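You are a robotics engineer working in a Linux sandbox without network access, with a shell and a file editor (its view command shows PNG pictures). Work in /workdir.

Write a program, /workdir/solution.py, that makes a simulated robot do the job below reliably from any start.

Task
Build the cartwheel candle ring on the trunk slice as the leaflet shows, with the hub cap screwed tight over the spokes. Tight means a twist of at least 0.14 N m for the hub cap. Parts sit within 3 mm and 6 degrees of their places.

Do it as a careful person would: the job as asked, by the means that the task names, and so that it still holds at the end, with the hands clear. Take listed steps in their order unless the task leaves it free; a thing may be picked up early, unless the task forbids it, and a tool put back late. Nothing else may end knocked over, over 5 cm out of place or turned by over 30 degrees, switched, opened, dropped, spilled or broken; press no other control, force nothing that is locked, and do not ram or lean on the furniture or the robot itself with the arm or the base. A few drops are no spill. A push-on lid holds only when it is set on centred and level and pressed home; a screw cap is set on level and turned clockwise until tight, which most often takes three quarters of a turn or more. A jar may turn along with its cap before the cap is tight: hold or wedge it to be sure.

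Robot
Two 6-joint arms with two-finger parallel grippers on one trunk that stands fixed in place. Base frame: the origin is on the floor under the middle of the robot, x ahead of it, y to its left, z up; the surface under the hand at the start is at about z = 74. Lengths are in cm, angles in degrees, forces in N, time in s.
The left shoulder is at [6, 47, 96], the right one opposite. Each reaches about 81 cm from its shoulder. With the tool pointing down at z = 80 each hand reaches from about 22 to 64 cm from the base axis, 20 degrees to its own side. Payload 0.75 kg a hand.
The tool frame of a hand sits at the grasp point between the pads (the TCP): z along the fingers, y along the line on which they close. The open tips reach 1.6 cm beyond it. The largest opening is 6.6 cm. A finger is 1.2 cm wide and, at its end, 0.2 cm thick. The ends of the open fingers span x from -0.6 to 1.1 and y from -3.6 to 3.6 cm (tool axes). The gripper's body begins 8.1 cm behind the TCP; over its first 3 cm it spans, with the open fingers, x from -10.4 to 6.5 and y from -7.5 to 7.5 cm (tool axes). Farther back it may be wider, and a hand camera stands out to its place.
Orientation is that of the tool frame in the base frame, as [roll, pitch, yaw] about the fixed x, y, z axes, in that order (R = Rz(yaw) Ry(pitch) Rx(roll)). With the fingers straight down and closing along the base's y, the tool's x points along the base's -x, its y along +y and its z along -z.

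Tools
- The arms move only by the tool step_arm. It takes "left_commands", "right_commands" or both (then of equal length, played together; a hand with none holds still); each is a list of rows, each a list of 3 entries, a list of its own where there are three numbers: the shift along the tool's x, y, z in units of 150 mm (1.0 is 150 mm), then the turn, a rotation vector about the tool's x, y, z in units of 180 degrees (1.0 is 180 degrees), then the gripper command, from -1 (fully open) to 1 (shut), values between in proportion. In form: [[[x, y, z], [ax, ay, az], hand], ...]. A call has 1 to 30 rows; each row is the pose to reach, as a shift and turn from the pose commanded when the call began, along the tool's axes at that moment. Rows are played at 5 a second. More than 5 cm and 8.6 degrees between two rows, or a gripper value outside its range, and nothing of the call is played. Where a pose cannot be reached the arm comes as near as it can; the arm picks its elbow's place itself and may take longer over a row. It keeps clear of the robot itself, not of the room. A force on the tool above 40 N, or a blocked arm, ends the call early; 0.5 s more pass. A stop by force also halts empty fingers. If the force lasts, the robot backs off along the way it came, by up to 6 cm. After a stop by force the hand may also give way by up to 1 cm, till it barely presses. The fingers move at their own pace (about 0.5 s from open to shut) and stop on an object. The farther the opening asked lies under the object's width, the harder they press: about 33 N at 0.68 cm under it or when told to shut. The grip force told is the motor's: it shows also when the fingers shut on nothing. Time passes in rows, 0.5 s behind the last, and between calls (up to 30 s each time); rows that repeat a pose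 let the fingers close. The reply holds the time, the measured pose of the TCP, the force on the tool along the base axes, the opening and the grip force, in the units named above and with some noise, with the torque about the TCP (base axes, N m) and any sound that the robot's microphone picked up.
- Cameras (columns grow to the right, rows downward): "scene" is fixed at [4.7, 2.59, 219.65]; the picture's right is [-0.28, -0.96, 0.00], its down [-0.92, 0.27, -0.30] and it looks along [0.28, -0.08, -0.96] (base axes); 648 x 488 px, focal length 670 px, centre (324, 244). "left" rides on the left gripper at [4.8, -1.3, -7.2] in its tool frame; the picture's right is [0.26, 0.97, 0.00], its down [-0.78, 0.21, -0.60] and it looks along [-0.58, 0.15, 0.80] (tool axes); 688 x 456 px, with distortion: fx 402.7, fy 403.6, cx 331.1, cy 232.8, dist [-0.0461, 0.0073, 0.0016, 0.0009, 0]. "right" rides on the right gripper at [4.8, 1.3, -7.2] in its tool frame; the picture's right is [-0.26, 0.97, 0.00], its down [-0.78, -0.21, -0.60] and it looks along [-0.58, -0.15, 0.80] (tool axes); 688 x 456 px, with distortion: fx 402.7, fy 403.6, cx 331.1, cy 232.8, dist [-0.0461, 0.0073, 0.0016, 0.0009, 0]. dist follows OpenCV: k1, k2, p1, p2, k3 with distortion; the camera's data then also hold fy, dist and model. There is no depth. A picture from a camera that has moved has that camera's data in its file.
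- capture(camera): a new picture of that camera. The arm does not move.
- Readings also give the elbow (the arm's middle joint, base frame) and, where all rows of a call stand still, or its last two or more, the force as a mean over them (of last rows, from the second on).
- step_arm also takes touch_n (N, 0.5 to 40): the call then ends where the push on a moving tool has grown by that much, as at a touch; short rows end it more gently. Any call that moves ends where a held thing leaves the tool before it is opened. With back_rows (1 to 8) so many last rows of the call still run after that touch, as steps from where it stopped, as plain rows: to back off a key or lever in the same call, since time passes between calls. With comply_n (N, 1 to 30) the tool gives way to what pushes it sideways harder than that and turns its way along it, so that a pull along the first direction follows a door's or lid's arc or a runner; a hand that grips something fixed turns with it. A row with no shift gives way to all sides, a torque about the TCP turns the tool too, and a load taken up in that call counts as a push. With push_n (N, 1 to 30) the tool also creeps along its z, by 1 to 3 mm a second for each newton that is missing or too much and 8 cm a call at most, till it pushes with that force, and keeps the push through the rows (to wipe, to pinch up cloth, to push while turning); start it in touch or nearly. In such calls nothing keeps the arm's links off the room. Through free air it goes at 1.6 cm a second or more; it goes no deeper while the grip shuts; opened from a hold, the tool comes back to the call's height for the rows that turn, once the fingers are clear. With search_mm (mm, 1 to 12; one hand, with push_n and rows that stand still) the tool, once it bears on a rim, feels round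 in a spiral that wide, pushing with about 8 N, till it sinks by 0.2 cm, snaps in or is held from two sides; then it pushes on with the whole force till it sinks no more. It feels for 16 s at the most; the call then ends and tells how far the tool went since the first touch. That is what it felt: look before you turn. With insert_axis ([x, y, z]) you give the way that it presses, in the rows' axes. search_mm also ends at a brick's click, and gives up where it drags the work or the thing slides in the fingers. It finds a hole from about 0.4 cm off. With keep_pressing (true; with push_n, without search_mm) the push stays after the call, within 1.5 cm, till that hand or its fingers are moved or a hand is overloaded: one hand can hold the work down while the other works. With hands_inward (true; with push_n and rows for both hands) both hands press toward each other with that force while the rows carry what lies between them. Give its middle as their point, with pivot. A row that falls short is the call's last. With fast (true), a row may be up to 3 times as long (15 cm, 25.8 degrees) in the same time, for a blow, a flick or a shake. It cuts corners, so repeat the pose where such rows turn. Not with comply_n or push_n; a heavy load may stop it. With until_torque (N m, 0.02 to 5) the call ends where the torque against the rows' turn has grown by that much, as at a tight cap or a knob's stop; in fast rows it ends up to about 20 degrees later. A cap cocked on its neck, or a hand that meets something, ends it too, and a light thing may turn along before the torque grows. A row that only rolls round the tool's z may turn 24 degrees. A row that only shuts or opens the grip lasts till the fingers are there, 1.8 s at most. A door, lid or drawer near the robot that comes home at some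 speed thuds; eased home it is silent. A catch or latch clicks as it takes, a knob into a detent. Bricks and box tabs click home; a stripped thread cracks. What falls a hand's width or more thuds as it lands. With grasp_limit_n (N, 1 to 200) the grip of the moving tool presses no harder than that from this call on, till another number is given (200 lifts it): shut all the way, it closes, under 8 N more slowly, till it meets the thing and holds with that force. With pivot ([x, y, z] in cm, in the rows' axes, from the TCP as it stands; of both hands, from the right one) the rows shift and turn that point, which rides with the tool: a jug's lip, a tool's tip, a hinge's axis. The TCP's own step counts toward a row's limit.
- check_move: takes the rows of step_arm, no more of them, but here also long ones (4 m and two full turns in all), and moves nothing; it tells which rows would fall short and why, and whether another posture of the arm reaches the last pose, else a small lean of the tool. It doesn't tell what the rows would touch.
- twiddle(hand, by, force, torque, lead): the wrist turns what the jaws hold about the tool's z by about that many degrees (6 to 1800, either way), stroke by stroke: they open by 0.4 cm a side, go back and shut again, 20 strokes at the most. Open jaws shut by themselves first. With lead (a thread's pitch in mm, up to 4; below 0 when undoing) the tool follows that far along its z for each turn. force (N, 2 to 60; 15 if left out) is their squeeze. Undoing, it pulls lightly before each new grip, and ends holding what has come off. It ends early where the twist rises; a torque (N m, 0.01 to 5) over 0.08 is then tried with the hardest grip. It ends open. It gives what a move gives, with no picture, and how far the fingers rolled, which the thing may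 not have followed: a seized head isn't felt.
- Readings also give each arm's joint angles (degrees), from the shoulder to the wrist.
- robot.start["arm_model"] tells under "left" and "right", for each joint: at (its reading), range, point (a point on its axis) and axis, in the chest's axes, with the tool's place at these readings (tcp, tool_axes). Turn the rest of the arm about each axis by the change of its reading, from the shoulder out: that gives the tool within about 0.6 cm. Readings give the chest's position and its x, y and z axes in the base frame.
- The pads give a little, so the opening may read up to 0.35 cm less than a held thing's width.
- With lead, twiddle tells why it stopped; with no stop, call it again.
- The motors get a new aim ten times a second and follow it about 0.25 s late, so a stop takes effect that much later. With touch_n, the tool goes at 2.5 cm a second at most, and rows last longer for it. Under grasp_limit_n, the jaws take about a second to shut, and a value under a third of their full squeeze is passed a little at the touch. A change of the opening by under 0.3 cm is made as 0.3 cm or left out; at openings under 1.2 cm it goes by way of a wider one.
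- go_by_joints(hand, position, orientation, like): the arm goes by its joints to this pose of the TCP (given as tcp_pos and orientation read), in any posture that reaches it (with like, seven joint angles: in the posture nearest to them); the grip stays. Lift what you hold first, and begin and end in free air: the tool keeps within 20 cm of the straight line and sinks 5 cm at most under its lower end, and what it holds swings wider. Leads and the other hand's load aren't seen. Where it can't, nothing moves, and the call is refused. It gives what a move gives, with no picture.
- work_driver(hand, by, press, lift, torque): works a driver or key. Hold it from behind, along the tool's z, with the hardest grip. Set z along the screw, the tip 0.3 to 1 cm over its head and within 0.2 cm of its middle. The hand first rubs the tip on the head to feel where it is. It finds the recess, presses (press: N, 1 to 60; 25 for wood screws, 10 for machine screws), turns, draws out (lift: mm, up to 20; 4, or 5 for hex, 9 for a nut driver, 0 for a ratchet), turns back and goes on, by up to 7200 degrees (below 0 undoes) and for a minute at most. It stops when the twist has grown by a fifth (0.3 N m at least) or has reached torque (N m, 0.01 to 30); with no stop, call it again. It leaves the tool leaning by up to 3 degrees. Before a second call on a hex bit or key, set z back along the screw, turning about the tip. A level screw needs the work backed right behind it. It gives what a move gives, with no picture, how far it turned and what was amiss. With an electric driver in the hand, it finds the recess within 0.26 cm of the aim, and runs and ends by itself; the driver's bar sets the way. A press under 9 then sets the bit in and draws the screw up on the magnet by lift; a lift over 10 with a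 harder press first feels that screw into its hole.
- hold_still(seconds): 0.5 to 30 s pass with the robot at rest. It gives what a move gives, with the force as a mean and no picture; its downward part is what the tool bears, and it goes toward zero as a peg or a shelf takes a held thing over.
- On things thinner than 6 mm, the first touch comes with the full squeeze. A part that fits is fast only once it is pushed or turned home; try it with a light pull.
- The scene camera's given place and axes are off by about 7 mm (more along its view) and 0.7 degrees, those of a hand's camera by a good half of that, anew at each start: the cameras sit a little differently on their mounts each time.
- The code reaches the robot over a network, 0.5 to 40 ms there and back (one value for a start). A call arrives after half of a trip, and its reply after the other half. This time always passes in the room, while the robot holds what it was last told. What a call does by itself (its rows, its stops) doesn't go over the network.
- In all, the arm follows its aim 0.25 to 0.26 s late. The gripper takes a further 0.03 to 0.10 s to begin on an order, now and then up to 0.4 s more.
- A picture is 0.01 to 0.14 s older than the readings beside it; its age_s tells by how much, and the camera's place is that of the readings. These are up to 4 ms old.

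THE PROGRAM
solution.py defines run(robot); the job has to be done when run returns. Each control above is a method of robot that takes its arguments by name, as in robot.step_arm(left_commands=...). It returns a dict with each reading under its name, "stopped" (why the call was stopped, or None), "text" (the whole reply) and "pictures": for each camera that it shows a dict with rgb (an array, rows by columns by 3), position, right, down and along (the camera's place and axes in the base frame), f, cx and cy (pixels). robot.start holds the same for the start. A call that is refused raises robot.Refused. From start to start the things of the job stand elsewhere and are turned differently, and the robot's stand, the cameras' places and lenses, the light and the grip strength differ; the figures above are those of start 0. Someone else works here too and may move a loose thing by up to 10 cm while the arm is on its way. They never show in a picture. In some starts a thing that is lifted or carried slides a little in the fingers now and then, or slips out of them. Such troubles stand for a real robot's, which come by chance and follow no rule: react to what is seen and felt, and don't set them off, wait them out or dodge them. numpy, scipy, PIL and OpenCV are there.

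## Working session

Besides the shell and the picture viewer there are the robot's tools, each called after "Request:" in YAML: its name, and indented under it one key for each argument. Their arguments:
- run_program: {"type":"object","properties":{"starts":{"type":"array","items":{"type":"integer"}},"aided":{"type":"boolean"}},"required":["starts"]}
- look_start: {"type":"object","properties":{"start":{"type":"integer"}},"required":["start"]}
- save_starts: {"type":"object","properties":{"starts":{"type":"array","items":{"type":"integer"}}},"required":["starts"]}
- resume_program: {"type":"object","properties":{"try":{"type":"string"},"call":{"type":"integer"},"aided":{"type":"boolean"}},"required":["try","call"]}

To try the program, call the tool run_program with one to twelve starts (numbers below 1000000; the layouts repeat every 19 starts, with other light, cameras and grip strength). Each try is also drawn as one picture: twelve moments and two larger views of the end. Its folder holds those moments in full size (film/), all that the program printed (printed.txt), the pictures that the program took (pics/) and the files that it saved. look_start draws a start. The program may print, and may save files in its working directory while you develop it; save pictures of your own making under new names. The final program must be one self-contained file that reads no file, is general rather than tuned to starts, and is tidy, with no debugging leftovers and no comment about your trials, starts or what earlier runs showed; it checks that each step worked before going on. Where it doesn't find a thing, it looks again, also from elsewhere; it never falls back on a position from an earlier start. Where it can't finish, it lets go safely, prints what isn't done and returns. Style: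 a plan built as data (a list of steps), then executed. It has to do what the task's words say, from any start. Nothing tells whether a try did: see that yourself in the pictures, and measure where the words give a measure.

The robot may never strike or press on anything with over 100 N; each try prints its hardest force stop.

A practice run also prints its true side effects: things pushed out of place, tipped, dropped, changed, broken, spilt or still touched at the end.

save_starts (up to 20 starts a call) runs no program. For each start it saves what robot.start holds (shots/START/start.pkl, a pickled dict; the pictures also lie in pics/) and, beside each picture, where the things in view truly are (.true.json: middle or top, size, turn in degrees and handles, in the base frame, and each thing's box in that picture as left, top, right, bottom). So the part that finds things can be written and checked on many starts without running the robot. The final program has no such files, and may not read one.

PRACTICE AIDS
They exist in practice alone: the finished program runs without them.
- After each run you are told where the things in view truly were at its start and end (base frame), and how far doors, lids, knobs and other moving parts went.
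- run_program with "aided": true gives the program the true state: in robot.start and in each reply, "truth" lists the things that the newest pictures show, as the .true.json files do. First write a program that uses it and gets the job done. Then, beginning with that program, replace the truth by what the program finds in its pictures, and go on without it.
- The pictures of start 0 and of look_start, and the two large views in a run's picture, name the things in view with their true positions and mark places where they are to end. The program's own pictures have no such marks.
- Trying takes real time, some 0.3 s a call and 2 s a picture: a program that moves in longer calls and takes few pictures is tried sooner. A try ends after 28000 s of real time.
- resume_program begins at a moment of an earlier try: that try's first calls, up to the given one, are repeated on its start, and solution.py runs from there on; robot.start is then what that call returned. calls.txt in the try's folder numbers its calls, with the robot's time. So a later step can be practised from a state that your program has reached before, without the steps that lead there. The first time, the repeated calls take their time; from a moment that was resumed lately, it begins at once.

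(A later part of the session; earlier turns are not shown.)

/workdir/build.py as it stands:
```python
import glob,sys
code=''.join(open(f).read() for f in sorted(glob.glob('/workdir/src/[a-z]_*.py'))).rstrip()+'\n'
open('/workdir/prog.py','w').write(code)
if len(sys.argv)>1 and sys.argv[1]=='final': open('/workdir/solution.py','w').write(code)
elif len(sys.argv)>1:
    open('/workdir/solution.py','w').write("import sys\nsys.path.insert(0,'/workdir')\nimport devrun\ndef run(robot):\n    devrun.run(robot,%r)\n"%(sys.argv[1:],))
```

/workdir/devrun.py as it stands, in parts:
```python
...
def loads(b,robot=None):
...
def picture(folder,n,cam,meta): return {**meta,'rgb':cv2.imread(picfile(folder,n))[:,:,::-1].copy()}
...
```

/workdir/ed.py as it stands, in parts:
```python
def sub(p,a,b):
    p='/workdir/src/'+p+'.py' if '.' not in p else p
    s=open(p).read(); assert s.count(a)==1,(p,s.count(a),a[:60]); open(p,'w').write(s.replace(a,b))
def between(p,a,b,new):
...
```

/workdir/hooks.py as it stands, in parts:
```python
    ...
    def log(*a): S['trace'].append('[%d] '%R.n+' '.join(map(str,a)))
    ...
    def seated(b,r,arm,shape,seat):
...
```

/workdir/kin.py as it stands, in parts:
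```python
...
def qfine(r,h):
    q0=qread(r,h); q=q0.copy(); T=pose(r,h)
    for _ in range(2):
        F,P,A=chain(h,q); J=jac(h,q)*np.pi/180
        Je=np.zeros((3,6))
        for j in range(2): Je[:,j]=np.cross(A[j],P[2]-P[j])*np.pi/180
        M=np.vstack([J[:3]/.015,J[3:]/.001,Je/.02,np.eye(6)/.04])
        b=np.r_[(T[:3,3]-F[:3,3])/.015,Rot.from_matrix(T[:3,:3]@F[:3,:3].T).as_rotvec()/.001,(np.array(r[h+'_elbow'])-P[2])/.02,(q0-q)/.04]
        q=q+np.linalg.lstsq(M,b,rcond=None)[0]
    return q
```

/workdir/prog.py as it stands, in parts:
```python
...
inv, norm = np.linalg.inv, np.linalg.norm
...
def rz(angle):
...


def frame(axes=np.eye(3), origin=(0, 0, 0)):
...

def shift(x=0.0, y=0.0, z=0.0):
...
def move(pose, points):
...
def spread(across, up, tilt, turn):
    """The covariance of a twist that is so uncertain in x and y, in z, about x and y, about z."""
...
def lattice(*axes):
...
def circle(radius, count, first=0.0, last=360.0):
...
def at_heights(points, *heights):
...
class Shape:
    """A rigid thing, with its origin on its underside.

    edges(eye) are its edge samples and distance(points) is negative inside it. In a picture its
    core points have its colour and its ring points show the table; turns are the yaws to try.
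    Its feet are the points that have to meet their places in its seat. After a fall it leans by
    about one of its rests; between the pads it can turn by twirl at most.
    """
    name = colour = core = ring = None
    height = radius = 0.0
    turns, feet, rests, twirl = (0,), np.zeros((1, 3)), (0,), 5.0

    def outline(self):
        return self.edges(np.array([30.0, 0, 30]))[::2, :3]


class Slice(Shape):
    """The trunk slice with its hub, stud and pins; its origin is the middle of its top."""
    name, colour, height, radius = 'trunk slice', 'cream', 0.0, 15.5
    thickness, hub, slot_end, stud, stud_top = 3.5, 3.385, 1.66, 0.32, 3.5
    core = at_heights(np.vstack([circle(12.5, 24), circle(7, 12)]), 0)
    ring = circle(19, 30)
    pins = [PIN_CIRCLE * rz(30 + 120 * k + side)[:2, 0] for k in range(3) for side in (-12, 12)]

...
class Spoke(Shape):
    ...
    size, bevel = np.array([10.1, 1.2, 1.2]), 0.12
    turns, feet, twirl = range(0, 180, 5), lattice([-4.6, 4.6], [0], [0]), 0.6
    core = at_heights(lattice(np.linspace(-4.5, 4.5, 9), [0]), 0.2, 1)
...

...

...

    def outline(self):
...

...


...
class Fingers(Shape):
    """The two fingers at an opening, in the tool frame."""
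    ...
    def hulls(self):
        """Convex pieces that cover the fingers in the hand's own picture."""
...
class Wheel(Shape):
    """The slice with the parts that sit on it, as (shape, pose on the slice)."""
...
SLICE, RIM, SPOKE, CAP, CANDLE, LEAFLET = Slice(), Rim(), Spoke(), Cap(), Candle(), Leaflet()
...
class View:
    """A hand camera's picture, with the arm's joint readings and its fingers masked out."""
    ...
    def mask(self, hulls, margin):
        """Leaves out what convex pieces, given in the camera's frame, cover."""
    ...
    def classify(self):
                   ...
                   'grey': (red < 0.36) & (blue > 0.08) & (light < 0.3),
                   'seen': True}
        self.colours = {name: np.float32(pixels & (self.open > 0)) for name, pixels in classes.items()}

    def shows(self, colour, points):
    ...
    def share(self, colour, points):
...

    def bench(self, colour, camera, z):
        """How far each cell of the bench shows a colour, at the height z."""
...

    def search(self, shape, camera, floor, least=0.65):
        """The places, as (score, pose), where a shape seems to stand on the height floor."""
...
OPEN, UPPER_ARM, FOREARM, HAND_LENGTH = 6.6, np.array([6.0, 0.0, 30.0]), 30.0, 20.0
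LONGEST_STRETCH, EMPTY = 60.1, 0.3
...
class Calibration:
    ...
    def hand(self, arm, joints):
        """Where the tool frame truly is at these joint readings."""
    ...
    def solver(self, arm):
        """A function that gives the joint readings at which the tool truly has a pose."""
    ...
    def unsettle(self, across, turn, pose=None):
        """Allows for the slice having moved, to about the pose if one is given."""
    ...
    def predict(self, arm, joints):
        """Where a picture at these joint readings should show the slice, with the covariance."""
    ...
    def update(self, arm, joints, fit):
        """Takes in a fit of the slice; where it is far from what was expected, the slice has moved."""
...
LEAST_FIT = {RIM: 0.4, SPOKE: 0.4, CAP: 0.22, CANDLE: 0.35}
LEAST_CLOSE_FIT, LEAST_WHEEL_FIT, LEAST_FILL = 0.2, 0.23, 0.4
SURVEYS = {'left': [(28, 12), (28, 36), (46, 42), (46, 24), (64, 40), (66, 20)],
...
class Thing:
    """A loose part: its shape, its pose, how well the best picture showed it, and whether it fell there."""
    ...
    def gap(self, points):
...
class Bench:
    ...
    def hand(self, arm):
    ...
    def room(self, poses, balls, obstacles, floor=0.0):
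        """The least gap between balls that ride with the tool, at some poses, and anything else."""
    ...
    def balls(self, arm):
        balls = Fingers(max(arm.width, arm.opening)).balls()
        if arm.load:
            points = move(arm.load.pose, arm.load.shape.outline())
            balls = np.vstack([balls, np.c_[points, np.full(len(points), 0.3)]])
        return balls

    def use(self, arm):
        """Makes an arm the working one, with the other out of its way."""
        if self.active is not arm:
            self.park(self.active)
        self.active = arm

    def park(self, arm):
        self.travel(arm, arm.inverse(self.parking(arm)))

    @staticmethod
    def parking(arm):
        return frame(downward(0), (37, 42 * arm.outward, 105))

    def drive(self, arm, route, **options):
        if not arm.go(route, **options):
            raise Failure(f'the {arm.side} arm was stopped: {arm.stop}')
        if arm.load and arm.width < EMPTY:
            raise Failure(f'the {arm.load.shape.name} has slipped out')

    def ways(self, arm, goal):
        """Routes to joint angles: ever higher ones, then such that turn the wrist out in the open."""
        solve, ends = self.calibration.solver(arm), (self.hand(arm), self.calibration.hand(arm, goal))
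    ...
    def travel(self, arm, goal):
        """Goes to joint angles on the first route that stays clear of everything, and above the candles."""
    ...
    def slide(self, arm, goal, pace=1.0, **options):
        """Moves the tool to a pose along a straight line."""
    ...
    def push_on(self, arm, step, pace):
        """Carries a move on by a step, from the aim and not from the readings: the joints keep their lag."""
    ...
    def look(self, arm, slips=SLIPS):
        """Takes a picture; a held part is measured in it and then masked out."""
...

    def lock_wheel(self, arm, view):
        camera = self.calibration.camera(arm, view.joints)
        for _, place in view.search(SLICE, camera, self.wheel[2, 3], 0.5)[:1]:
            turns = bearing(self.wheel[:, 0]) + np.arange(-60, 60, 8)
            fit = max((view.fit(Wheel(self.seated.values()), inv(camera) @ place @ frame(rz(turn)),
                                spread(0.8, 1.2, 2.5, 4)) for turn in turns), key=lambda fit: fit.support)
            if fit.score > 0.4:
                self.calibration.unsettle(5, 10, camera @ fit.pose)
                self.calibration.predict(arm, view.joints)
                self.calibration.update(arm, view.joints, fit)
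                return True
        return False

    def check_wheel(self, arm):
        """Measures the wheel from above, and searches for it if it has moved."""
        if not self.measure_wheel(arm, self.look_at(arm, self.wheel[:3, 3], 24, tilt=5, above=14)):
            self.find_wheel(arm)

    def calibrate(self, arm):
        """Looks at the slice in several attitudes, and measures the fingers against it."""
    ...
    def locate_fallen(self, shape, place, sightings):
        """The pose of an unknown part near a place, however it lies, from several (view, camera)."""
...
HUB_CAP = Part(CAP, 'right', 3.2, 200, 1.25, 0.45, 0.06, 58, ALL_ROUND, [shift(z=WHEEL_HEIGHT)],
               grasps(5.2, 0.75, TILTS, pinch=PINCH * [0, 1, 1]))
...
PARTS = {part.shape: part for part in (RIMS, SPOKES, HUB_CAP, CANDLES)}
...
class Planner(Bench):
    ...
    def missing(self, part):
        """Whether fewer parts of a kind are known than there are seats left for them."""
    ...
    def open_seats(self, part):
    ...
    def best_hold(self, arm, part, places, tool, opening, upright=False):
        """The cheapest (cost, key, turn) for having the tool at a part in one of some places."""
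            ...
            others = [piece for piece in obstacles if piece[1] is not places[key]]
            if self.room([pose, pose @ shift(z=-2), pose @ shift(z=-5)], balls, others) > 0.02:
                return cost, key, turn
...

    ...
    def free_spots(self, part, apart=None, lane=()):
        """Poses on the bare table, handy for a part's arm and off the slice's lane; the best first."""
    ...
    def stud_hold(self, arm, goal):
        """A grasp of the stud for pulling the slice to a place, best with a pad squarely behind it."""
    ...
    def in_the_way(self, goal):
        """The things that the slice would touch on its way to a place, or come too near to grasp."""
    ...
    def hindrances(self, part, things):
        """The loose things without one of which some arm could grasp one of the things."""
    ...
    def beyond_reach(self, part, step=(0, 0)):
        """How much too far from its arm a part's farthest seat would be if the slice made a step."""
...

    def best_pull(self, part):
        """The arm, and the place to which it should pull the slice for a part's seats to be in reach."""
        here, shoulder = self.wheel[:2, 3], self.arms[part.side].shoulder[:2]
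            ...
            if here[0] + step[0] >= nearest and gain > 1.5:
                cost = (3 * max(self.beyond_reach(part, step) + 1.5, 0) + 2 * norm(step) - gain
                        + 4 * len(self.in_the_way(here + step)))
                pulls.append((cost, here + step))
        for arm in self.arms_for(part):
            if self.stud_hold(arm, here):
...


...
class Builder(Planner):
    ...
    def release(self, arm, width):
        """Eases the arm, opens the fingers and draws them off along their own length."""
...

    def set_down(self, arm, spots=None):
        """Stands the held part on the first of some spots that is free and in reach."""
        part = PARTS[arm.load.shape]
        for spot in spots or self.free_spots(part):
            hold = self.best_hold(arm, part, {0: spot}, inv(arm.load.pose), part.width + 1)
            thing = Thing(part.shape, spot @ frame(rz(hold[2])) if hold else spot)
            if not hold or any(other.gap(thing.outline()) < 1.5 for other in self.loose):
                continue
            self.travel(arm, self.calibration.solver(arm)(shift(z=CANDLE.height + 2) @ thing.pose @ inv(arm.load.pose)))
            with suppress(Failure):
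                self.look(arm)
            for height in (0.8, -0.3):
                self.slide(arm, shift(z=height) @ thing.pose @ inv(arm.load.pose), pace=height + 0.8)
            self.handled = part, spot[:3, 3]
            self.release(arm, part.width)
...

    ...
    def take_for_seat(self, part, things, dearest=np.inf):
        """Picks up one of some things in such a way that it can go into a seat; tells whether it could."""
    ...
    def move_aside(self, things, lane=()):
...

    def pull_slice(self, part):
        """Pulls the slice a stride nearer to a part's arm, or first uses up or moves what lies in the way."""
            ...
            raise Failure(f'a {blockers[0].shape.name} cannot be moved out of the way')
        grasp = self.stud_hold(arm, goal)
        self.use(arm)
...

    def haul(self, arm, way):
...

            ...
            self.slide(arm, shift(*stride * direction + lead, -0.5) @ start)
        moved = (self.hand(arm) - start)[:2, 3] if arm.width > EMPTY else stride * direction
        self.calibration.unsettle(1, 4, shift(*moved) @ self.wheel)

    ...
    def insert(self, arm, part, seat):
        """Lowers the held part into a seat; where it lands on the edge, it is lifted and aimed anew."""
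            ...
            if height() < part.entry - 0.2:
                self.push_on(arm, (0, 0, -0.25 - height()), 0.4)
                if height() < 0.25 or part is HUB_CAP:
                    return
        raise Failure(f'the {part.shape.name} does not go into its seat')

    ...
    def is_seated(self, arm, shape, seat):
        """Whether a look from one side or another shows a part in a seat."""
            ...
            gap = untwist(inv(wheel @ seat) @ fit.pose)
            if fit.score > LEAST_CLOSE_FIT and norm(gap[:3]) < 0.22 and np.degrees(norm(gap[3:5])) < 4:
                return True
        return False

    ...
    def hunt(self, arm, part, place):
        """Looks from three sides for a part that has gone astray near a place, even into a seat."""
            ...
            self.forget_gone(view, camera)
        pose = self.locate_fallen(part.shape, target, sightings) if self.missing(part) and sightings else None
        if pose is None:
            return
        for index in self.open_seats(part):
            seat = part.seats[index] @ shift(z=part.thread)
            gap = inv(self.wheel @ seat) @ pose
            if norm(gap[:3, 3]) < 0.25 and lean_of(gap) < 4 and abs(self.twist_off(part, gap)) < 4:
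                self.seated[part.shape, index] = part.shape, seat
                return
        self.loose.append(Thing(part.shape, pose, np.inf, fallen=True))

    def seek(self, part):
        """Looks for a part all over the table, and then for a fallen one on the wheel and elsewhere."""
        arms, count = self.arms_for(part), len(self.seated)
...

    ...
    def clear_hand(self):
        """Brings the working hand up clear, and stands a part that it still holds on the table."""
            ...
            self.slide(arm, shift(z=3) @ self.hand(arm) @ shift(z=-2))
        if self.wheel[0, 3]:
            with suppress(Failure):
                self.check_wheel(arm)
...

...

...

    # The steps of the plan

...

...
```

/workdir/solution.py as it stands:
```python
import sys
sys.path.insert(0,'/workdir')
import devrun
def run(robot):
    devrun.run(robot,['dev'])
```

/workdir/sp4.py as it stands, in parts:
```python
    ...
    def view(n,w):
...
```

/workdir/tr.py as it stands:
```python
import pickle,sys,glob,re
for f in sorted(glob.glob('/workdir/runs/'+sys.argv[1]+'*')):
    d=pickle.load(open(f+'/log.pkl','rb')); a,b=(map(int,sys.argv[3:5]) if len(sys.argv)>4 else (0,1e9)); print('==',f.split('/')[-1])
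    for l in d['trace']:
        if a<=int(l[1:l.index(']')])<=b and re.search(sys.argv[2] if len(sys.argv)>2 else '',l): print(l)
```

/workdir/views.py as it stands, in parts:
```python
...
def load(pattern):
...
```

```bash
cd /workdir && rm -rf tmp/src_027 && cp -r src tmp/src_027 && cat ed.py && cat > tmp/e1.py <<'EOF'
import sys; sys.path.insert(0,'/workdir')
from ed import *
# colour fill of a seat
sub('src/c_vision.py','''    def bench(self, colour, camera, z):''','''    def filled(self, shape, pose):
        """Whether most of what can be seen of a part's place has the part's colour."""
        core = move(pose, shape.core)
        return self.share(shape.colour, core) > 0.55 * max(self.share('seen', core), 0.4)

    def bench(self, colour, camera, z):''')
# lock
between('src/e_bench.py','    def lock_wheel(self, arm, view):','    def check_wheel','''    def lock_wheel(self, arm, view):
        """Fits the wheel in rounds; the last tells apart the turns at which the hub looks the same."""
        camera, wheel = self.calibration.camera(arm, view.joints), Wheel(self.seated.values())
        for _, place in view.search(SLICE, camera, self.wheel[2, 3], 0.5)[:1]:
            pose = inv(camera) @ frame(self.wheel[:3, :3], place[:3, 3])
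            for turns, scope in ((range(-60, 60, 10), spread(1.6, 1.2, 2.5, 5)),
                                 (range(-32, 33, 8), spread(0.6, 0.8, 2, 4)),
                                 (range(0, 360, 60), spread(0.1, 0.1, 0.3, 0.5))):
                fit = max((view.fit(wheel, pose @ frame(rz(turn)), scope) for turn in turns),
                          key=lambda fit: fit.support)
                pose = fit.pose
            if fit.score > LEAST_LOCK:
                self.calibration.unsettle(5, 10, camera @ pose)
                self.calibration.predict(arm, view.joints)
                self.calibration.update(arm, view.joints, fit)
                return True
        return False

''')
sub('src/e_bench.py','LEAST_CLOSE_FIT, LEAST_WHEEL_FIT, LEAST_FILL = 0.2, 0.23, 0.4','LEAST_CLOSE_FIT, LEAST_WHEEL_FIT, LEAST_LOCK, LEAST_FILL = 0.2, 0.23, 0.35, 0.4')
# floor
sub('src/f_planning.py','''            if self.room([pose, pose @ shift(z=-2), pose @ shift(z=-5)], balls, others) > 0.02:''','''            floor = min(places[key][2, 3] - self.table, 0)
            if self.room([pose, pose @ shift(z=-2), pose @ shift(z=-5)], balls, others, floor) > 0.02:''')
EOF
python3 tmp/e1.py && python3 build.py && cat > locktest.py <<'EOF'
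import pickle,glob,sys,devrun,numpy as np,cv2,re,time,collections
from prog import *
for f in sorted(glob.glob('runs/'+sys.argv[1]+'*')):
    d=pickle.load(open(f+'/log.pkl','rb')); L={e[0]:e for e in d['log']}
    c=collections.Counter(n for n,b in d['fits'] if isinstance(devrun.loads(b)[0],Wheel)); out=[]
    for n in [n for n in c if c[n]>=15]:
        fs=[devrun.loads(b) for k,b in d['fits'] if k==n and isinstance(devrun.loads(b)[0],Wheel)]
        side=L[n][2]['camera']; v=View(devrun.picture(f,n,side,L[n][3]['pictures'][side]),None); v.open=cv2.imdecode(d['masks'][n],0)
        old=max(fs,key=lambda x:x[4][3])[4]; wheel=fs[0][0]; pose=fs[0][1]@frame(rz(60)); sc=[]; t=time.process_time()
        for turns, scope in ((range(-60, 60, 10), spread(1.6, 1.2, 2.5, 5)),(range(-32, 33, 8), spread(0.6, 0.8, 2, 4)),(range(0, 360, 60), spread(0.1, 0.1, 0.3, 0.5))):
            fits=[v.fit(wheel, pose @ frame(rz(turn)), scope) for turn in turns]; fit=max(fits,key=lambda fit: fit.support); pose=fit.pose; sc.append('%.2f'%fit.score)
        out.append('%d(%d) old %.2f new %s alt %s'%(n,len(wheel.pieces)-1,old[2],'/'.join(sc),','.join('%.0f'%x.support for x in fits[:3])))
    print(f[-2:],' | '.join(out[:6]))
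EOF
python3 locktest.py 027
```

```text
def sub(p,a,b):
    p='/workdir/src/'+p+'.py' if '.' not in p else p
    s=open(p).read(); assert s.count(a)==1,(p,s.count(a),a[:60]); open(p,'w').write(s.replace(a,b))
def between(p,a,b,new):
    p='/workdir/src/'+p+'.py' if '.' not in p else p
    s=open(p).read(); assert s.count(a)==1,(p,s.count(a),a[:60]); i=s.index(a); j=s.index(b,i+1) if b else len(s); open(p,'w').write(s[:i]+new+s[j:])
39 6(0) old 0.16 new 0.69/0.69/0.69 alt 222,163,220 | 10(0) old 0.57 new 0.68/0.67/0.67 alt 217,161,216
41 6(0) old 0.59 new 0.59/0.60/0.59 alt 198,157,199
43 6(0) old 0.62 new 0.62/0.62/0.62 alt 205,152,205
46 6(0) old 0.68 new 0.68/0.68/0.68 alt 199,172,199
47 6(0) old 0.61 new 0.61/0.61/0.61 alt 194,148,196
48 6(0) old 0.64 new 0.64/0.64/0.64 alt 211,157,211
49 6(0) old 0.61 new 0.61/0.62/0.61 alt 195,148,195
50 6(0) old 0.69 new 0.69/0.69/0.69 alt 204,166,204
52 6(0) old 0.64 new 0.64/0.64/0.64 alt 205,161,203 | 148(2) old 0.48 new 0.48/0.48/0.48 alt 273,194,189
53 6(0) old 0.61 new 0.61/0.61/0.61 alt 203,154,203
55 6(0) old 0.57 new 0.57/0.57/0.57 alt 190,154,191 | 121(1) old 0.08 new 0.08/0.10/0.10 alt 44,29,23 | 138(1) old 0.60 new 0.60/0.60/0.60 alt 224,179,180
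56 6(0) old 0.63 new 0.63/0.63/0.63 alt 199,157,198
```

```bash
cd /workdir && python3 tr.py 027_start55 '' 105 140 | cut -c1-120 | head -20; python3 ov.py 027_start55 117 119 121 && cp tmp/a.png tmp/b.png && python3 ov.py 027_start52 125 127 146 && python3 -c "
import cv2,numpy as np
a,b=cv2.imread('tmp/a.png'),cv2.imread('tmp/b.png')
def row(x): h,w=x.shape[0]//2,x.shape[1]//2; return np.hstack([x[:h,:w],x[:h,w:],x[h:,:w]])
cv2.imwrite('tmp/a.png',cv2.resize(np.vstack([row(b),row(a)]),None,fx=.7,fy=.7))"
```

```text
== 027_start55
[106] checkpoint rim piece 1 t 139
[106] pull right [60.01 -6.97] -> [46.01 -4.97] blockers 0
[109]     settled (0.08 0.03 0.04|0.2 -0.0 0.1)
[111] JUMP right [ 41.63  45.97  72.9   21.2   30.69 -39.  ] [ 41.77  44.58  72.34  21.19  30.54 -38.84]
[112] FAIL the right arm was stopped: stopped in row 14 (right hand): the held thing left the tool; t
[112] pull: hauled [-9.49  3.93 -0.39] of [-14.01   2.01] along pads 0.3 tilt 32 w 0.00 g 26
[117]   wheel False (0.03 0.00 -0.00|-0.0 -0.0 -0.0) score 0.03/8
[117] find wheel
[131] FAIL the trunk slice is not to be seen
[131] recover
[134]   wheel False (0.00 0.00 -0.00|-0.0 -0.0 -0.0) score 0.09/29
[134] find wheel
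[138] wheel at [57.02 -7.65 77.59 32.65]
[138] checkpoint rim piece 1 t 182
[138] pull right [57.02 -7.65] -> [46.02 -6.65] blockers 0
```

View /workdir/tmp/a.png

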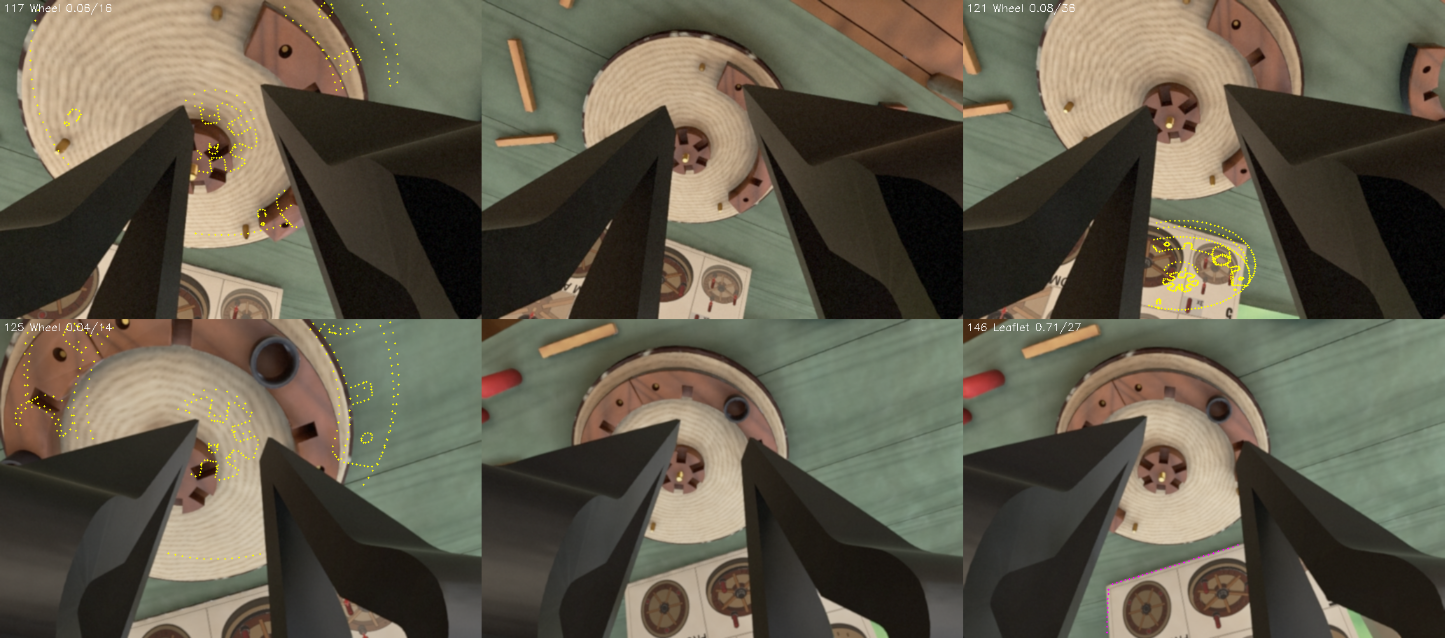

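```bash
cd /workdir && cat > tmp/e2.py <<'EOF'
import sys; sys.path.insert(0,'/workdir')
from ed import *
sub('b_shapes',"'trunk slice', 'cream', 0.0, 15.5","'trunk slice', 'wood', 0.0, 15.5")
sub('c_vision',"""                   'seen': True}
""","""                   'seen': True}
        classes['wood'] = classes['cream'] | classes['orange'] | classes['brown']
""")
sub('e_bench','''        for _, place in view.search(SLICE, camera, self.wheel[2, 3], 0.5)[:1]:
            pose = inv''','''        for _, place in view.search(SLICE, camera, self.wheel[2, 3], 0.5)[:2]:
            pose = inv''')
sub('e_bench','''        """Measures the wheel from above, and searches for it if it has moved."""
''','''        """Measures the wheel from above, and searches for it if it has moved."""
        arm.opening = arm.opening if arm.load else OPEN
''')
# planner: go round what cannot be moved
sub('f_planning','''    def best_pull(self, part):
        """The arm, and the place to which it should pull the slice for a part's seats to be in reach."""''','''    def best_pull(self, part, fixed):
        """The arm, and the place, clear of some fixed things, for pulling the slice into a part's reach."""''')
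sub('f_planning','''                cost = (3 * max(self.beyond_reach(part, step) + 1.5, 0) + 2 * norm(step) - gain
                        + 4 * len(self.in_the_way(here + step)))
                pulls.append((cost, here + step))
''','''                blockers = self.in_the_way(here + step)
                cost = 3 * max(self.beyond_reach(part, step) + 1.5, 0) + 2 * norm(step) - gain + 4 * len(blockers)
                pulls += [(cost, here + step)] * fixed.isdisjoint(blockers)
''')
between('g_handling','    def pull_slice(self, part):','        grasp = self.stud_hold(arm, goal)','''    def pull_slice(self, part, fixed=frozenset()):
        """Pulls the slice a stride nearer to a part's arm, or first uses up or moves what lies in the way."""
        arm, goal = self.best_pull(part, fixed)
        blockers, lane = self.in_the_way(goal), self.lane(goal)
        if blockers:
            if not (self.take_for_seat(part, [thing for thing in blockers if thing.shape is part.shape], dearest=6)
                    or self.move_aside(blockers, lane)
                    or self.move_aside(self.hindrances(PARTS[blockers[0].shape], blockers[:1]), lane)):
                self.pull_slice(part, fixed.union(blockers))
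            return
''')
sub('g_handling',"if arm.width > EMPTY else stride * direction","if arm.width > EMPTY else stride * direction / 2")
# set down
between('g_handling','    def set_down(self, arm, spots=None):','            self.handled = part, spot[:3, 3]','''    def set_down(self, arm, spots=None):
        """Stands the held part on the first of some spots that is free and in reach, or lets go just over it."""
        part = PARTS[arm.load.shape]
        for drop, spot in itertools.product((0, 0.4, 1, 2, 4), spots or self.free_spots(part)):
            hold = self.best_hold(arm, part, {0: shift(z=drop) @ spot}, inv(arm.load.pose), part.width + 1)
            thing = Thing(part.shape, spot @ frame(rz(hold[2])) if hold else spot)
            if not hold or any(other.gap(thing.outline()) < 1.5 for other in self.loose):
                continue
            self.travel(arm, self.calibration.solver(arm)(shift(z=CANDLE.height + 2) @ thing.pose @ inv(arm.load.pose)))
            with suppress(Failure):
                self.look(arm)
            for height in (0.8, -0.3):
                self.slide(arm, shift(z=drop + height) @ thing.pose @ inv(arm.load.pose), pace=height + 0.8)
''')
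# insert
sub('g_handling','''                self.push_on(arm, (0, 0, -0.25 - height()), 0.4)
                if height() < 0.25 or part is HUB_CAP:
                    return
''','''                for _ in range(2):
                    self.push_on(arm, (0, 0, -0.25 - height()), 0.4)
                    if height() < 0.25 or part is HUB_CAP:
                        return
                self.look(arm)
                if height() < 0.4 * part.entry:
                    return
''')
# seat check
sub('g_handling','''            if fit.score > LEAST_CLOSE_FIT and norm(gap[:3]) < 0.22 and np.degrees(norm(gap[3:5])) < 4:
                return True
''','''            if view.filled(shape, wheel @ seat) and fit.score > LEAST_CLOSE_FIT \\
                    and norm(gap[:3]) < shape.doubt and np.degrees(norm(gap[3:5])) < 4:
                return True
''')
sub('b_shapes','''    about one of its rests; between the pads it can turn by twirl at most.
''','''    about one of its rests; between the pads it can turn by twirl at most. Doubt is how far off it
    may seem to be when it does sit in its seat.
''')
sub('b_shapes',"    turns, feet, rests, twirl = (0,), np.zeros((1, 3)), (0,), 5.0","    turns, feet, rests, twirl, doubt = (0,), np.zeros((1, 3)), (0,), 5.0, 0.25")
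sub('b_shapes',"    turns, feet, twirl = range(0, 180, 5), lattice([-4.6, 4.6], [0], [0]), 0.6","    turns, feet, twirl, doubt = range(0, 180, 5), lattice([-4.6, 4.6], [0], [0]), 0.6, 0.45")
between('g_handling','        pose = self.locate_fallen(part.shape, target, sightings) if','    def seek(self, part):','''        for index in self.open_seats(part):
            seat = part.seats[index] @ shift(z=part.thread)
            if any(view.filled(part.shape, inv(camera) @ self.wheel @ seat) for view, camera in sightings) \\
                    and self.is_seated(arm, part.shape, seat):
                self.seated[part.shape, index] = part.shape, seat
        pose = self.locate_fallen(part.shape, target, sightings) if self.missing(part) and sightings else None
        if pose is not None:
            self.loose.append(Thing(part.shape, pose, np.inf, fallen=True))

''')
between('g_handling','''        if self.wheel[0, 3]:
            with suppress''','    # The steps of the plan','''        if arm.load:
            with suppress(Failure):
                self.check_wheel(arm)
            self.set_down(arm)

    def recover(self):
        self.clear_hand()
        if self.wheel[0, 3]:
            self.check_wheel(self.active)
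        if self.handled and self.missing(self.handled[0]):
            self.hunt(self.active, *self.handled)

    def give_up(self):
        """Lets go and draws the arm clear; what cannot be set down properly is lowered till it touches."""
        arm = self.active
        with suppress(Failure):
            self.clear_hand()
        if arm.load:
            with suppress(Failure):
                self.slide(arm, shift(z=self.table - self.hand(arm)[2, 3]) @ self.hand(arm), touch_n=10)
            with suppress(Failure):
                self.release(arm, arm.width)
        with suppress(Failure):
            self.park(arm)

''')
EOF
python3 tmp/e2.py && sed -i 's/after=lambda b,r,part:log(.pull.,r/after=lambda b,r,part,*a:log("pull",r/' hooks.py && python3 build.py && grep -n "best_pull\|twist_off" -r src hooks.py kinsim.py | cut -c1-140; cat > slicetest.py <<'EOF'
import pickle,glob,sys,devrun,numpy as np,cv2
from prog import *
res=[]
for f in sorted(glob.glob('runs/'+sys.argv[1]+'*')):
    d=pickle.load(open(f+'/log.pkl','rb')); L={e[0]:e for e in d['log']}
    for w in d['views']:
        n=w['n']; v=View(devrun.picture(f,n,w['side'],L[n][3]['pictures'][w['side']]),None); v.mask([move(w['fingers'],h) for h in Fingers(w['width']).hulls()],6)
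        seen=v.share('seen',move(inv(w['camera'])@w['wheel'],SLICE.core))
        if seen>.6 or n%7==0:
            h=v.search(SLICE,w['camera'],w['wheel'][2,3],.5); e=[norm(p[:2,3]-w['wheel'][:2,3]) for s,p in h]
            res.append((seen,h[0][0] if h else 0,e[0] if h else -1,f[-2:],n))
g=[r for r in res if r[0]>.6]; print(len(g),'missed',[(round(float(r[0]),2),r[3],r[4]) for r in g if r[2]<0],'wrong',[(round(float(r[1]),2),round(r[2]),r[3],r[4]) for r in res if r[2]>3.5]); print('err',np.percentile([r[2] for r in g if 0<=r[2]<3.5],[50,90,100]),'score',np.percentile([r[1] for r in g if r[2]>=0],[0,10,50]))
EOF
python3 slicetest.py 027
```

```text
src/g_handling.py:41:    def twist_off(part, change):
src/g_handling.py:49:            rest = self.twist_off(PARTS[thing.shape], change)
src/g_handling.py:120:        arm, goal = self.best_pull(part, fixed)
src/f_planning.py:148:    def best_pull(self, part, fixed):
hooks.py:46:    wrap_method(Planner,'best_pull',after=lambda b,r,part,*a:log("pull",r[0].side,b.wheel[:2,3],'->',r[1],'blockers',len(b.in_th
48 missed [] wrong [(0.59, 37, '39', 49), (0.67, 4, '43', 33), (0.69, 4, '43', 52), (0.83, 4, '46', 33), (0.56, 45, '46', 490), (0.5, 4, '49', 35), (0.79, 4, '49', 52), (0.69, 4, '50', 33), (0.76, 4, '53', 33), (0.74, 4, '56', 33), (0.56, 6, '56', 435)]
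err [2.46 3.14 3.48] score [0.56 0.67 0.76]
```

```bash
cd /workdir && python3 - <<'EOF'
from ed import *
sub('b_shapes',"""    core = at_heights(np.vstack([circle(12.5, 24), circle(7, 12)]), 0)
    ring = circle(19, 30)
""","""    core = at_heights(np.vstack([circle(14.2, 20), circle(12.5, 12), circle(7, 8)]), 0)
    ring = np.vstack([circle(16.8, 14), circle(19, 20)])
""")
EOF
python3 build.py && python3 slicetest.py 027; cat kinsim.py | head -60
```

```text
41 missed [] wrong [(0.53, 39, '39', 49), (0.51, 43, '46', 490), (0.68, 5, '49', 442)]
err [1.23 2.18 2.81] score [0.54 0.63 0.74]
"""Planner-only simulation on the 19 layouts: perfect vision and motion."""
from views import *
import time, layouts
class B(Builder):
    def __init__(s,n,jitter=0):
        class R: start=start(n)
        Builder.__init__(s,R); s.ev=[]; T=truths(n); rng=np.random.default_rng(jitter*100+n)
        W=[t for sh,t in T if sh is SLICE][0]; s.calibration.state[48:]=*W[:3,3],bearing(W[:,0]); s.w0=W
        for sh,t in T:
            if sh is LEAFLET: s.leaflet=Thing(sh,t)
            elif sh is not SLICE: s.note(Thing(sh,t,1))
        s.T=T
        x0=min(t.outline()[:,0].min() for t in s.loose)-2.5; y0=min(W[1,3]-66,min(t.outline()[:,1].min() for t in s.loose)-4)
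        s.extent=np.array([[x0,y0],[x0+69,y0+135]]); s.leaflet=s.leaflet or Thing(LEAFLET,shift(max(x0+55.5,W[0,3]+27),W[1,3],74))
        for a in s.arms.values(): a.joints=a.inverse(s.parking(a))
        s.active=s.arms['left']
    def drive(s,arm,route,**k):
        for q in route:
            if arm.slack(q)<-1: s.ev.append('!slack%.0f'%arm.slack(q))
        arm.joints=arm.aim=route[-1]
    def take_stock(s,*a): pass
    def measure_thing(s,*a): pass
    def look(s,*a): pass
    def measure_wheel(s,*a): return True
    def is_seated(s,*a): return True
    def push_on(s,arm,step,pace): s.drive(arm,[s.calibration.solver(arm)(shift(*step)@s.hand(arm))])
    def holds(s,*a): return True
    def survey(s,*a,**k): raise SystemExit('survey')
    def pick(s,arm,part,t):
        g=t.grasp; s.ev.append('%s%+.0f%s'%('RSKC'[list(PARTS).index(part.shape)],np.degrees(np.arctan2(-g.held[2,0],-g.held[2,2])),'~' if not np.allclose(g.pose,g.held) else '')); Builder.pick(s,arm,part,t)
    def set_down(s,*a): s.ev[-1]='('+s.ev[-1]+')'; Builder.set_down(s,*a)
    def haul(s,arm,way):
        st=s.hand(arm); d=unit(way); c=abs(d@[-st[1,1],st[0,1]]); k=min(norm(way),2.6/max(c,.35)); s.drive(arm,[s.calibration.solver(arm)(shift(*k*d)@st)]); s.calibration.unsettle(0,0,shift(*k*d)@s.wheel); s.note_='c%.1f t%.0f r%.1f'%(c,180-lean_of(st),d@unit(arm.shoulder[:2]-st[:2,3]))
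    def pull_slice(s,part):
        w=s.wheel; Builder.pull_slice(s,part); d=(s.wheel-w)[:2,3]
        if norm(d)>.1: s.ev.append('PULL%s[%.0f,%.0f %s]'%(s.active.side[0],*d,s.note_))
def grip(a,o,**k): a.opening=o; a.width=o or 1.5
Arm.grip=grip; Arm.snap=lambda a,*k:None
if __name__=='__main__':
    ims=[]
    for n in map(int,sys.argv[1:] or range(19)):
        t=time.time(); b=B(n); assert len(b.loose)==13
        try:
            for st in PLAN[2:-1]:
                if st.arguments: b.fit(*st.arguments)
        except Failure as e: b.ev.append('FAIL %s'%e); ims.append(layouts.draw(b.obstacles(),str(n)))
        print(n,' '.join(b.ev),'%.0fs'%(time.time()-t),flush=True)
    if ims: cv2.imwrite('tmp/a.png',tile(ims,4))
```

```bash
cd /workdir && timeout 560 python3 kinsim.py 2>&1 | cut -c1-60,200-260 | grep -c FAIL; python3 build.py dev
```

```text
0
```

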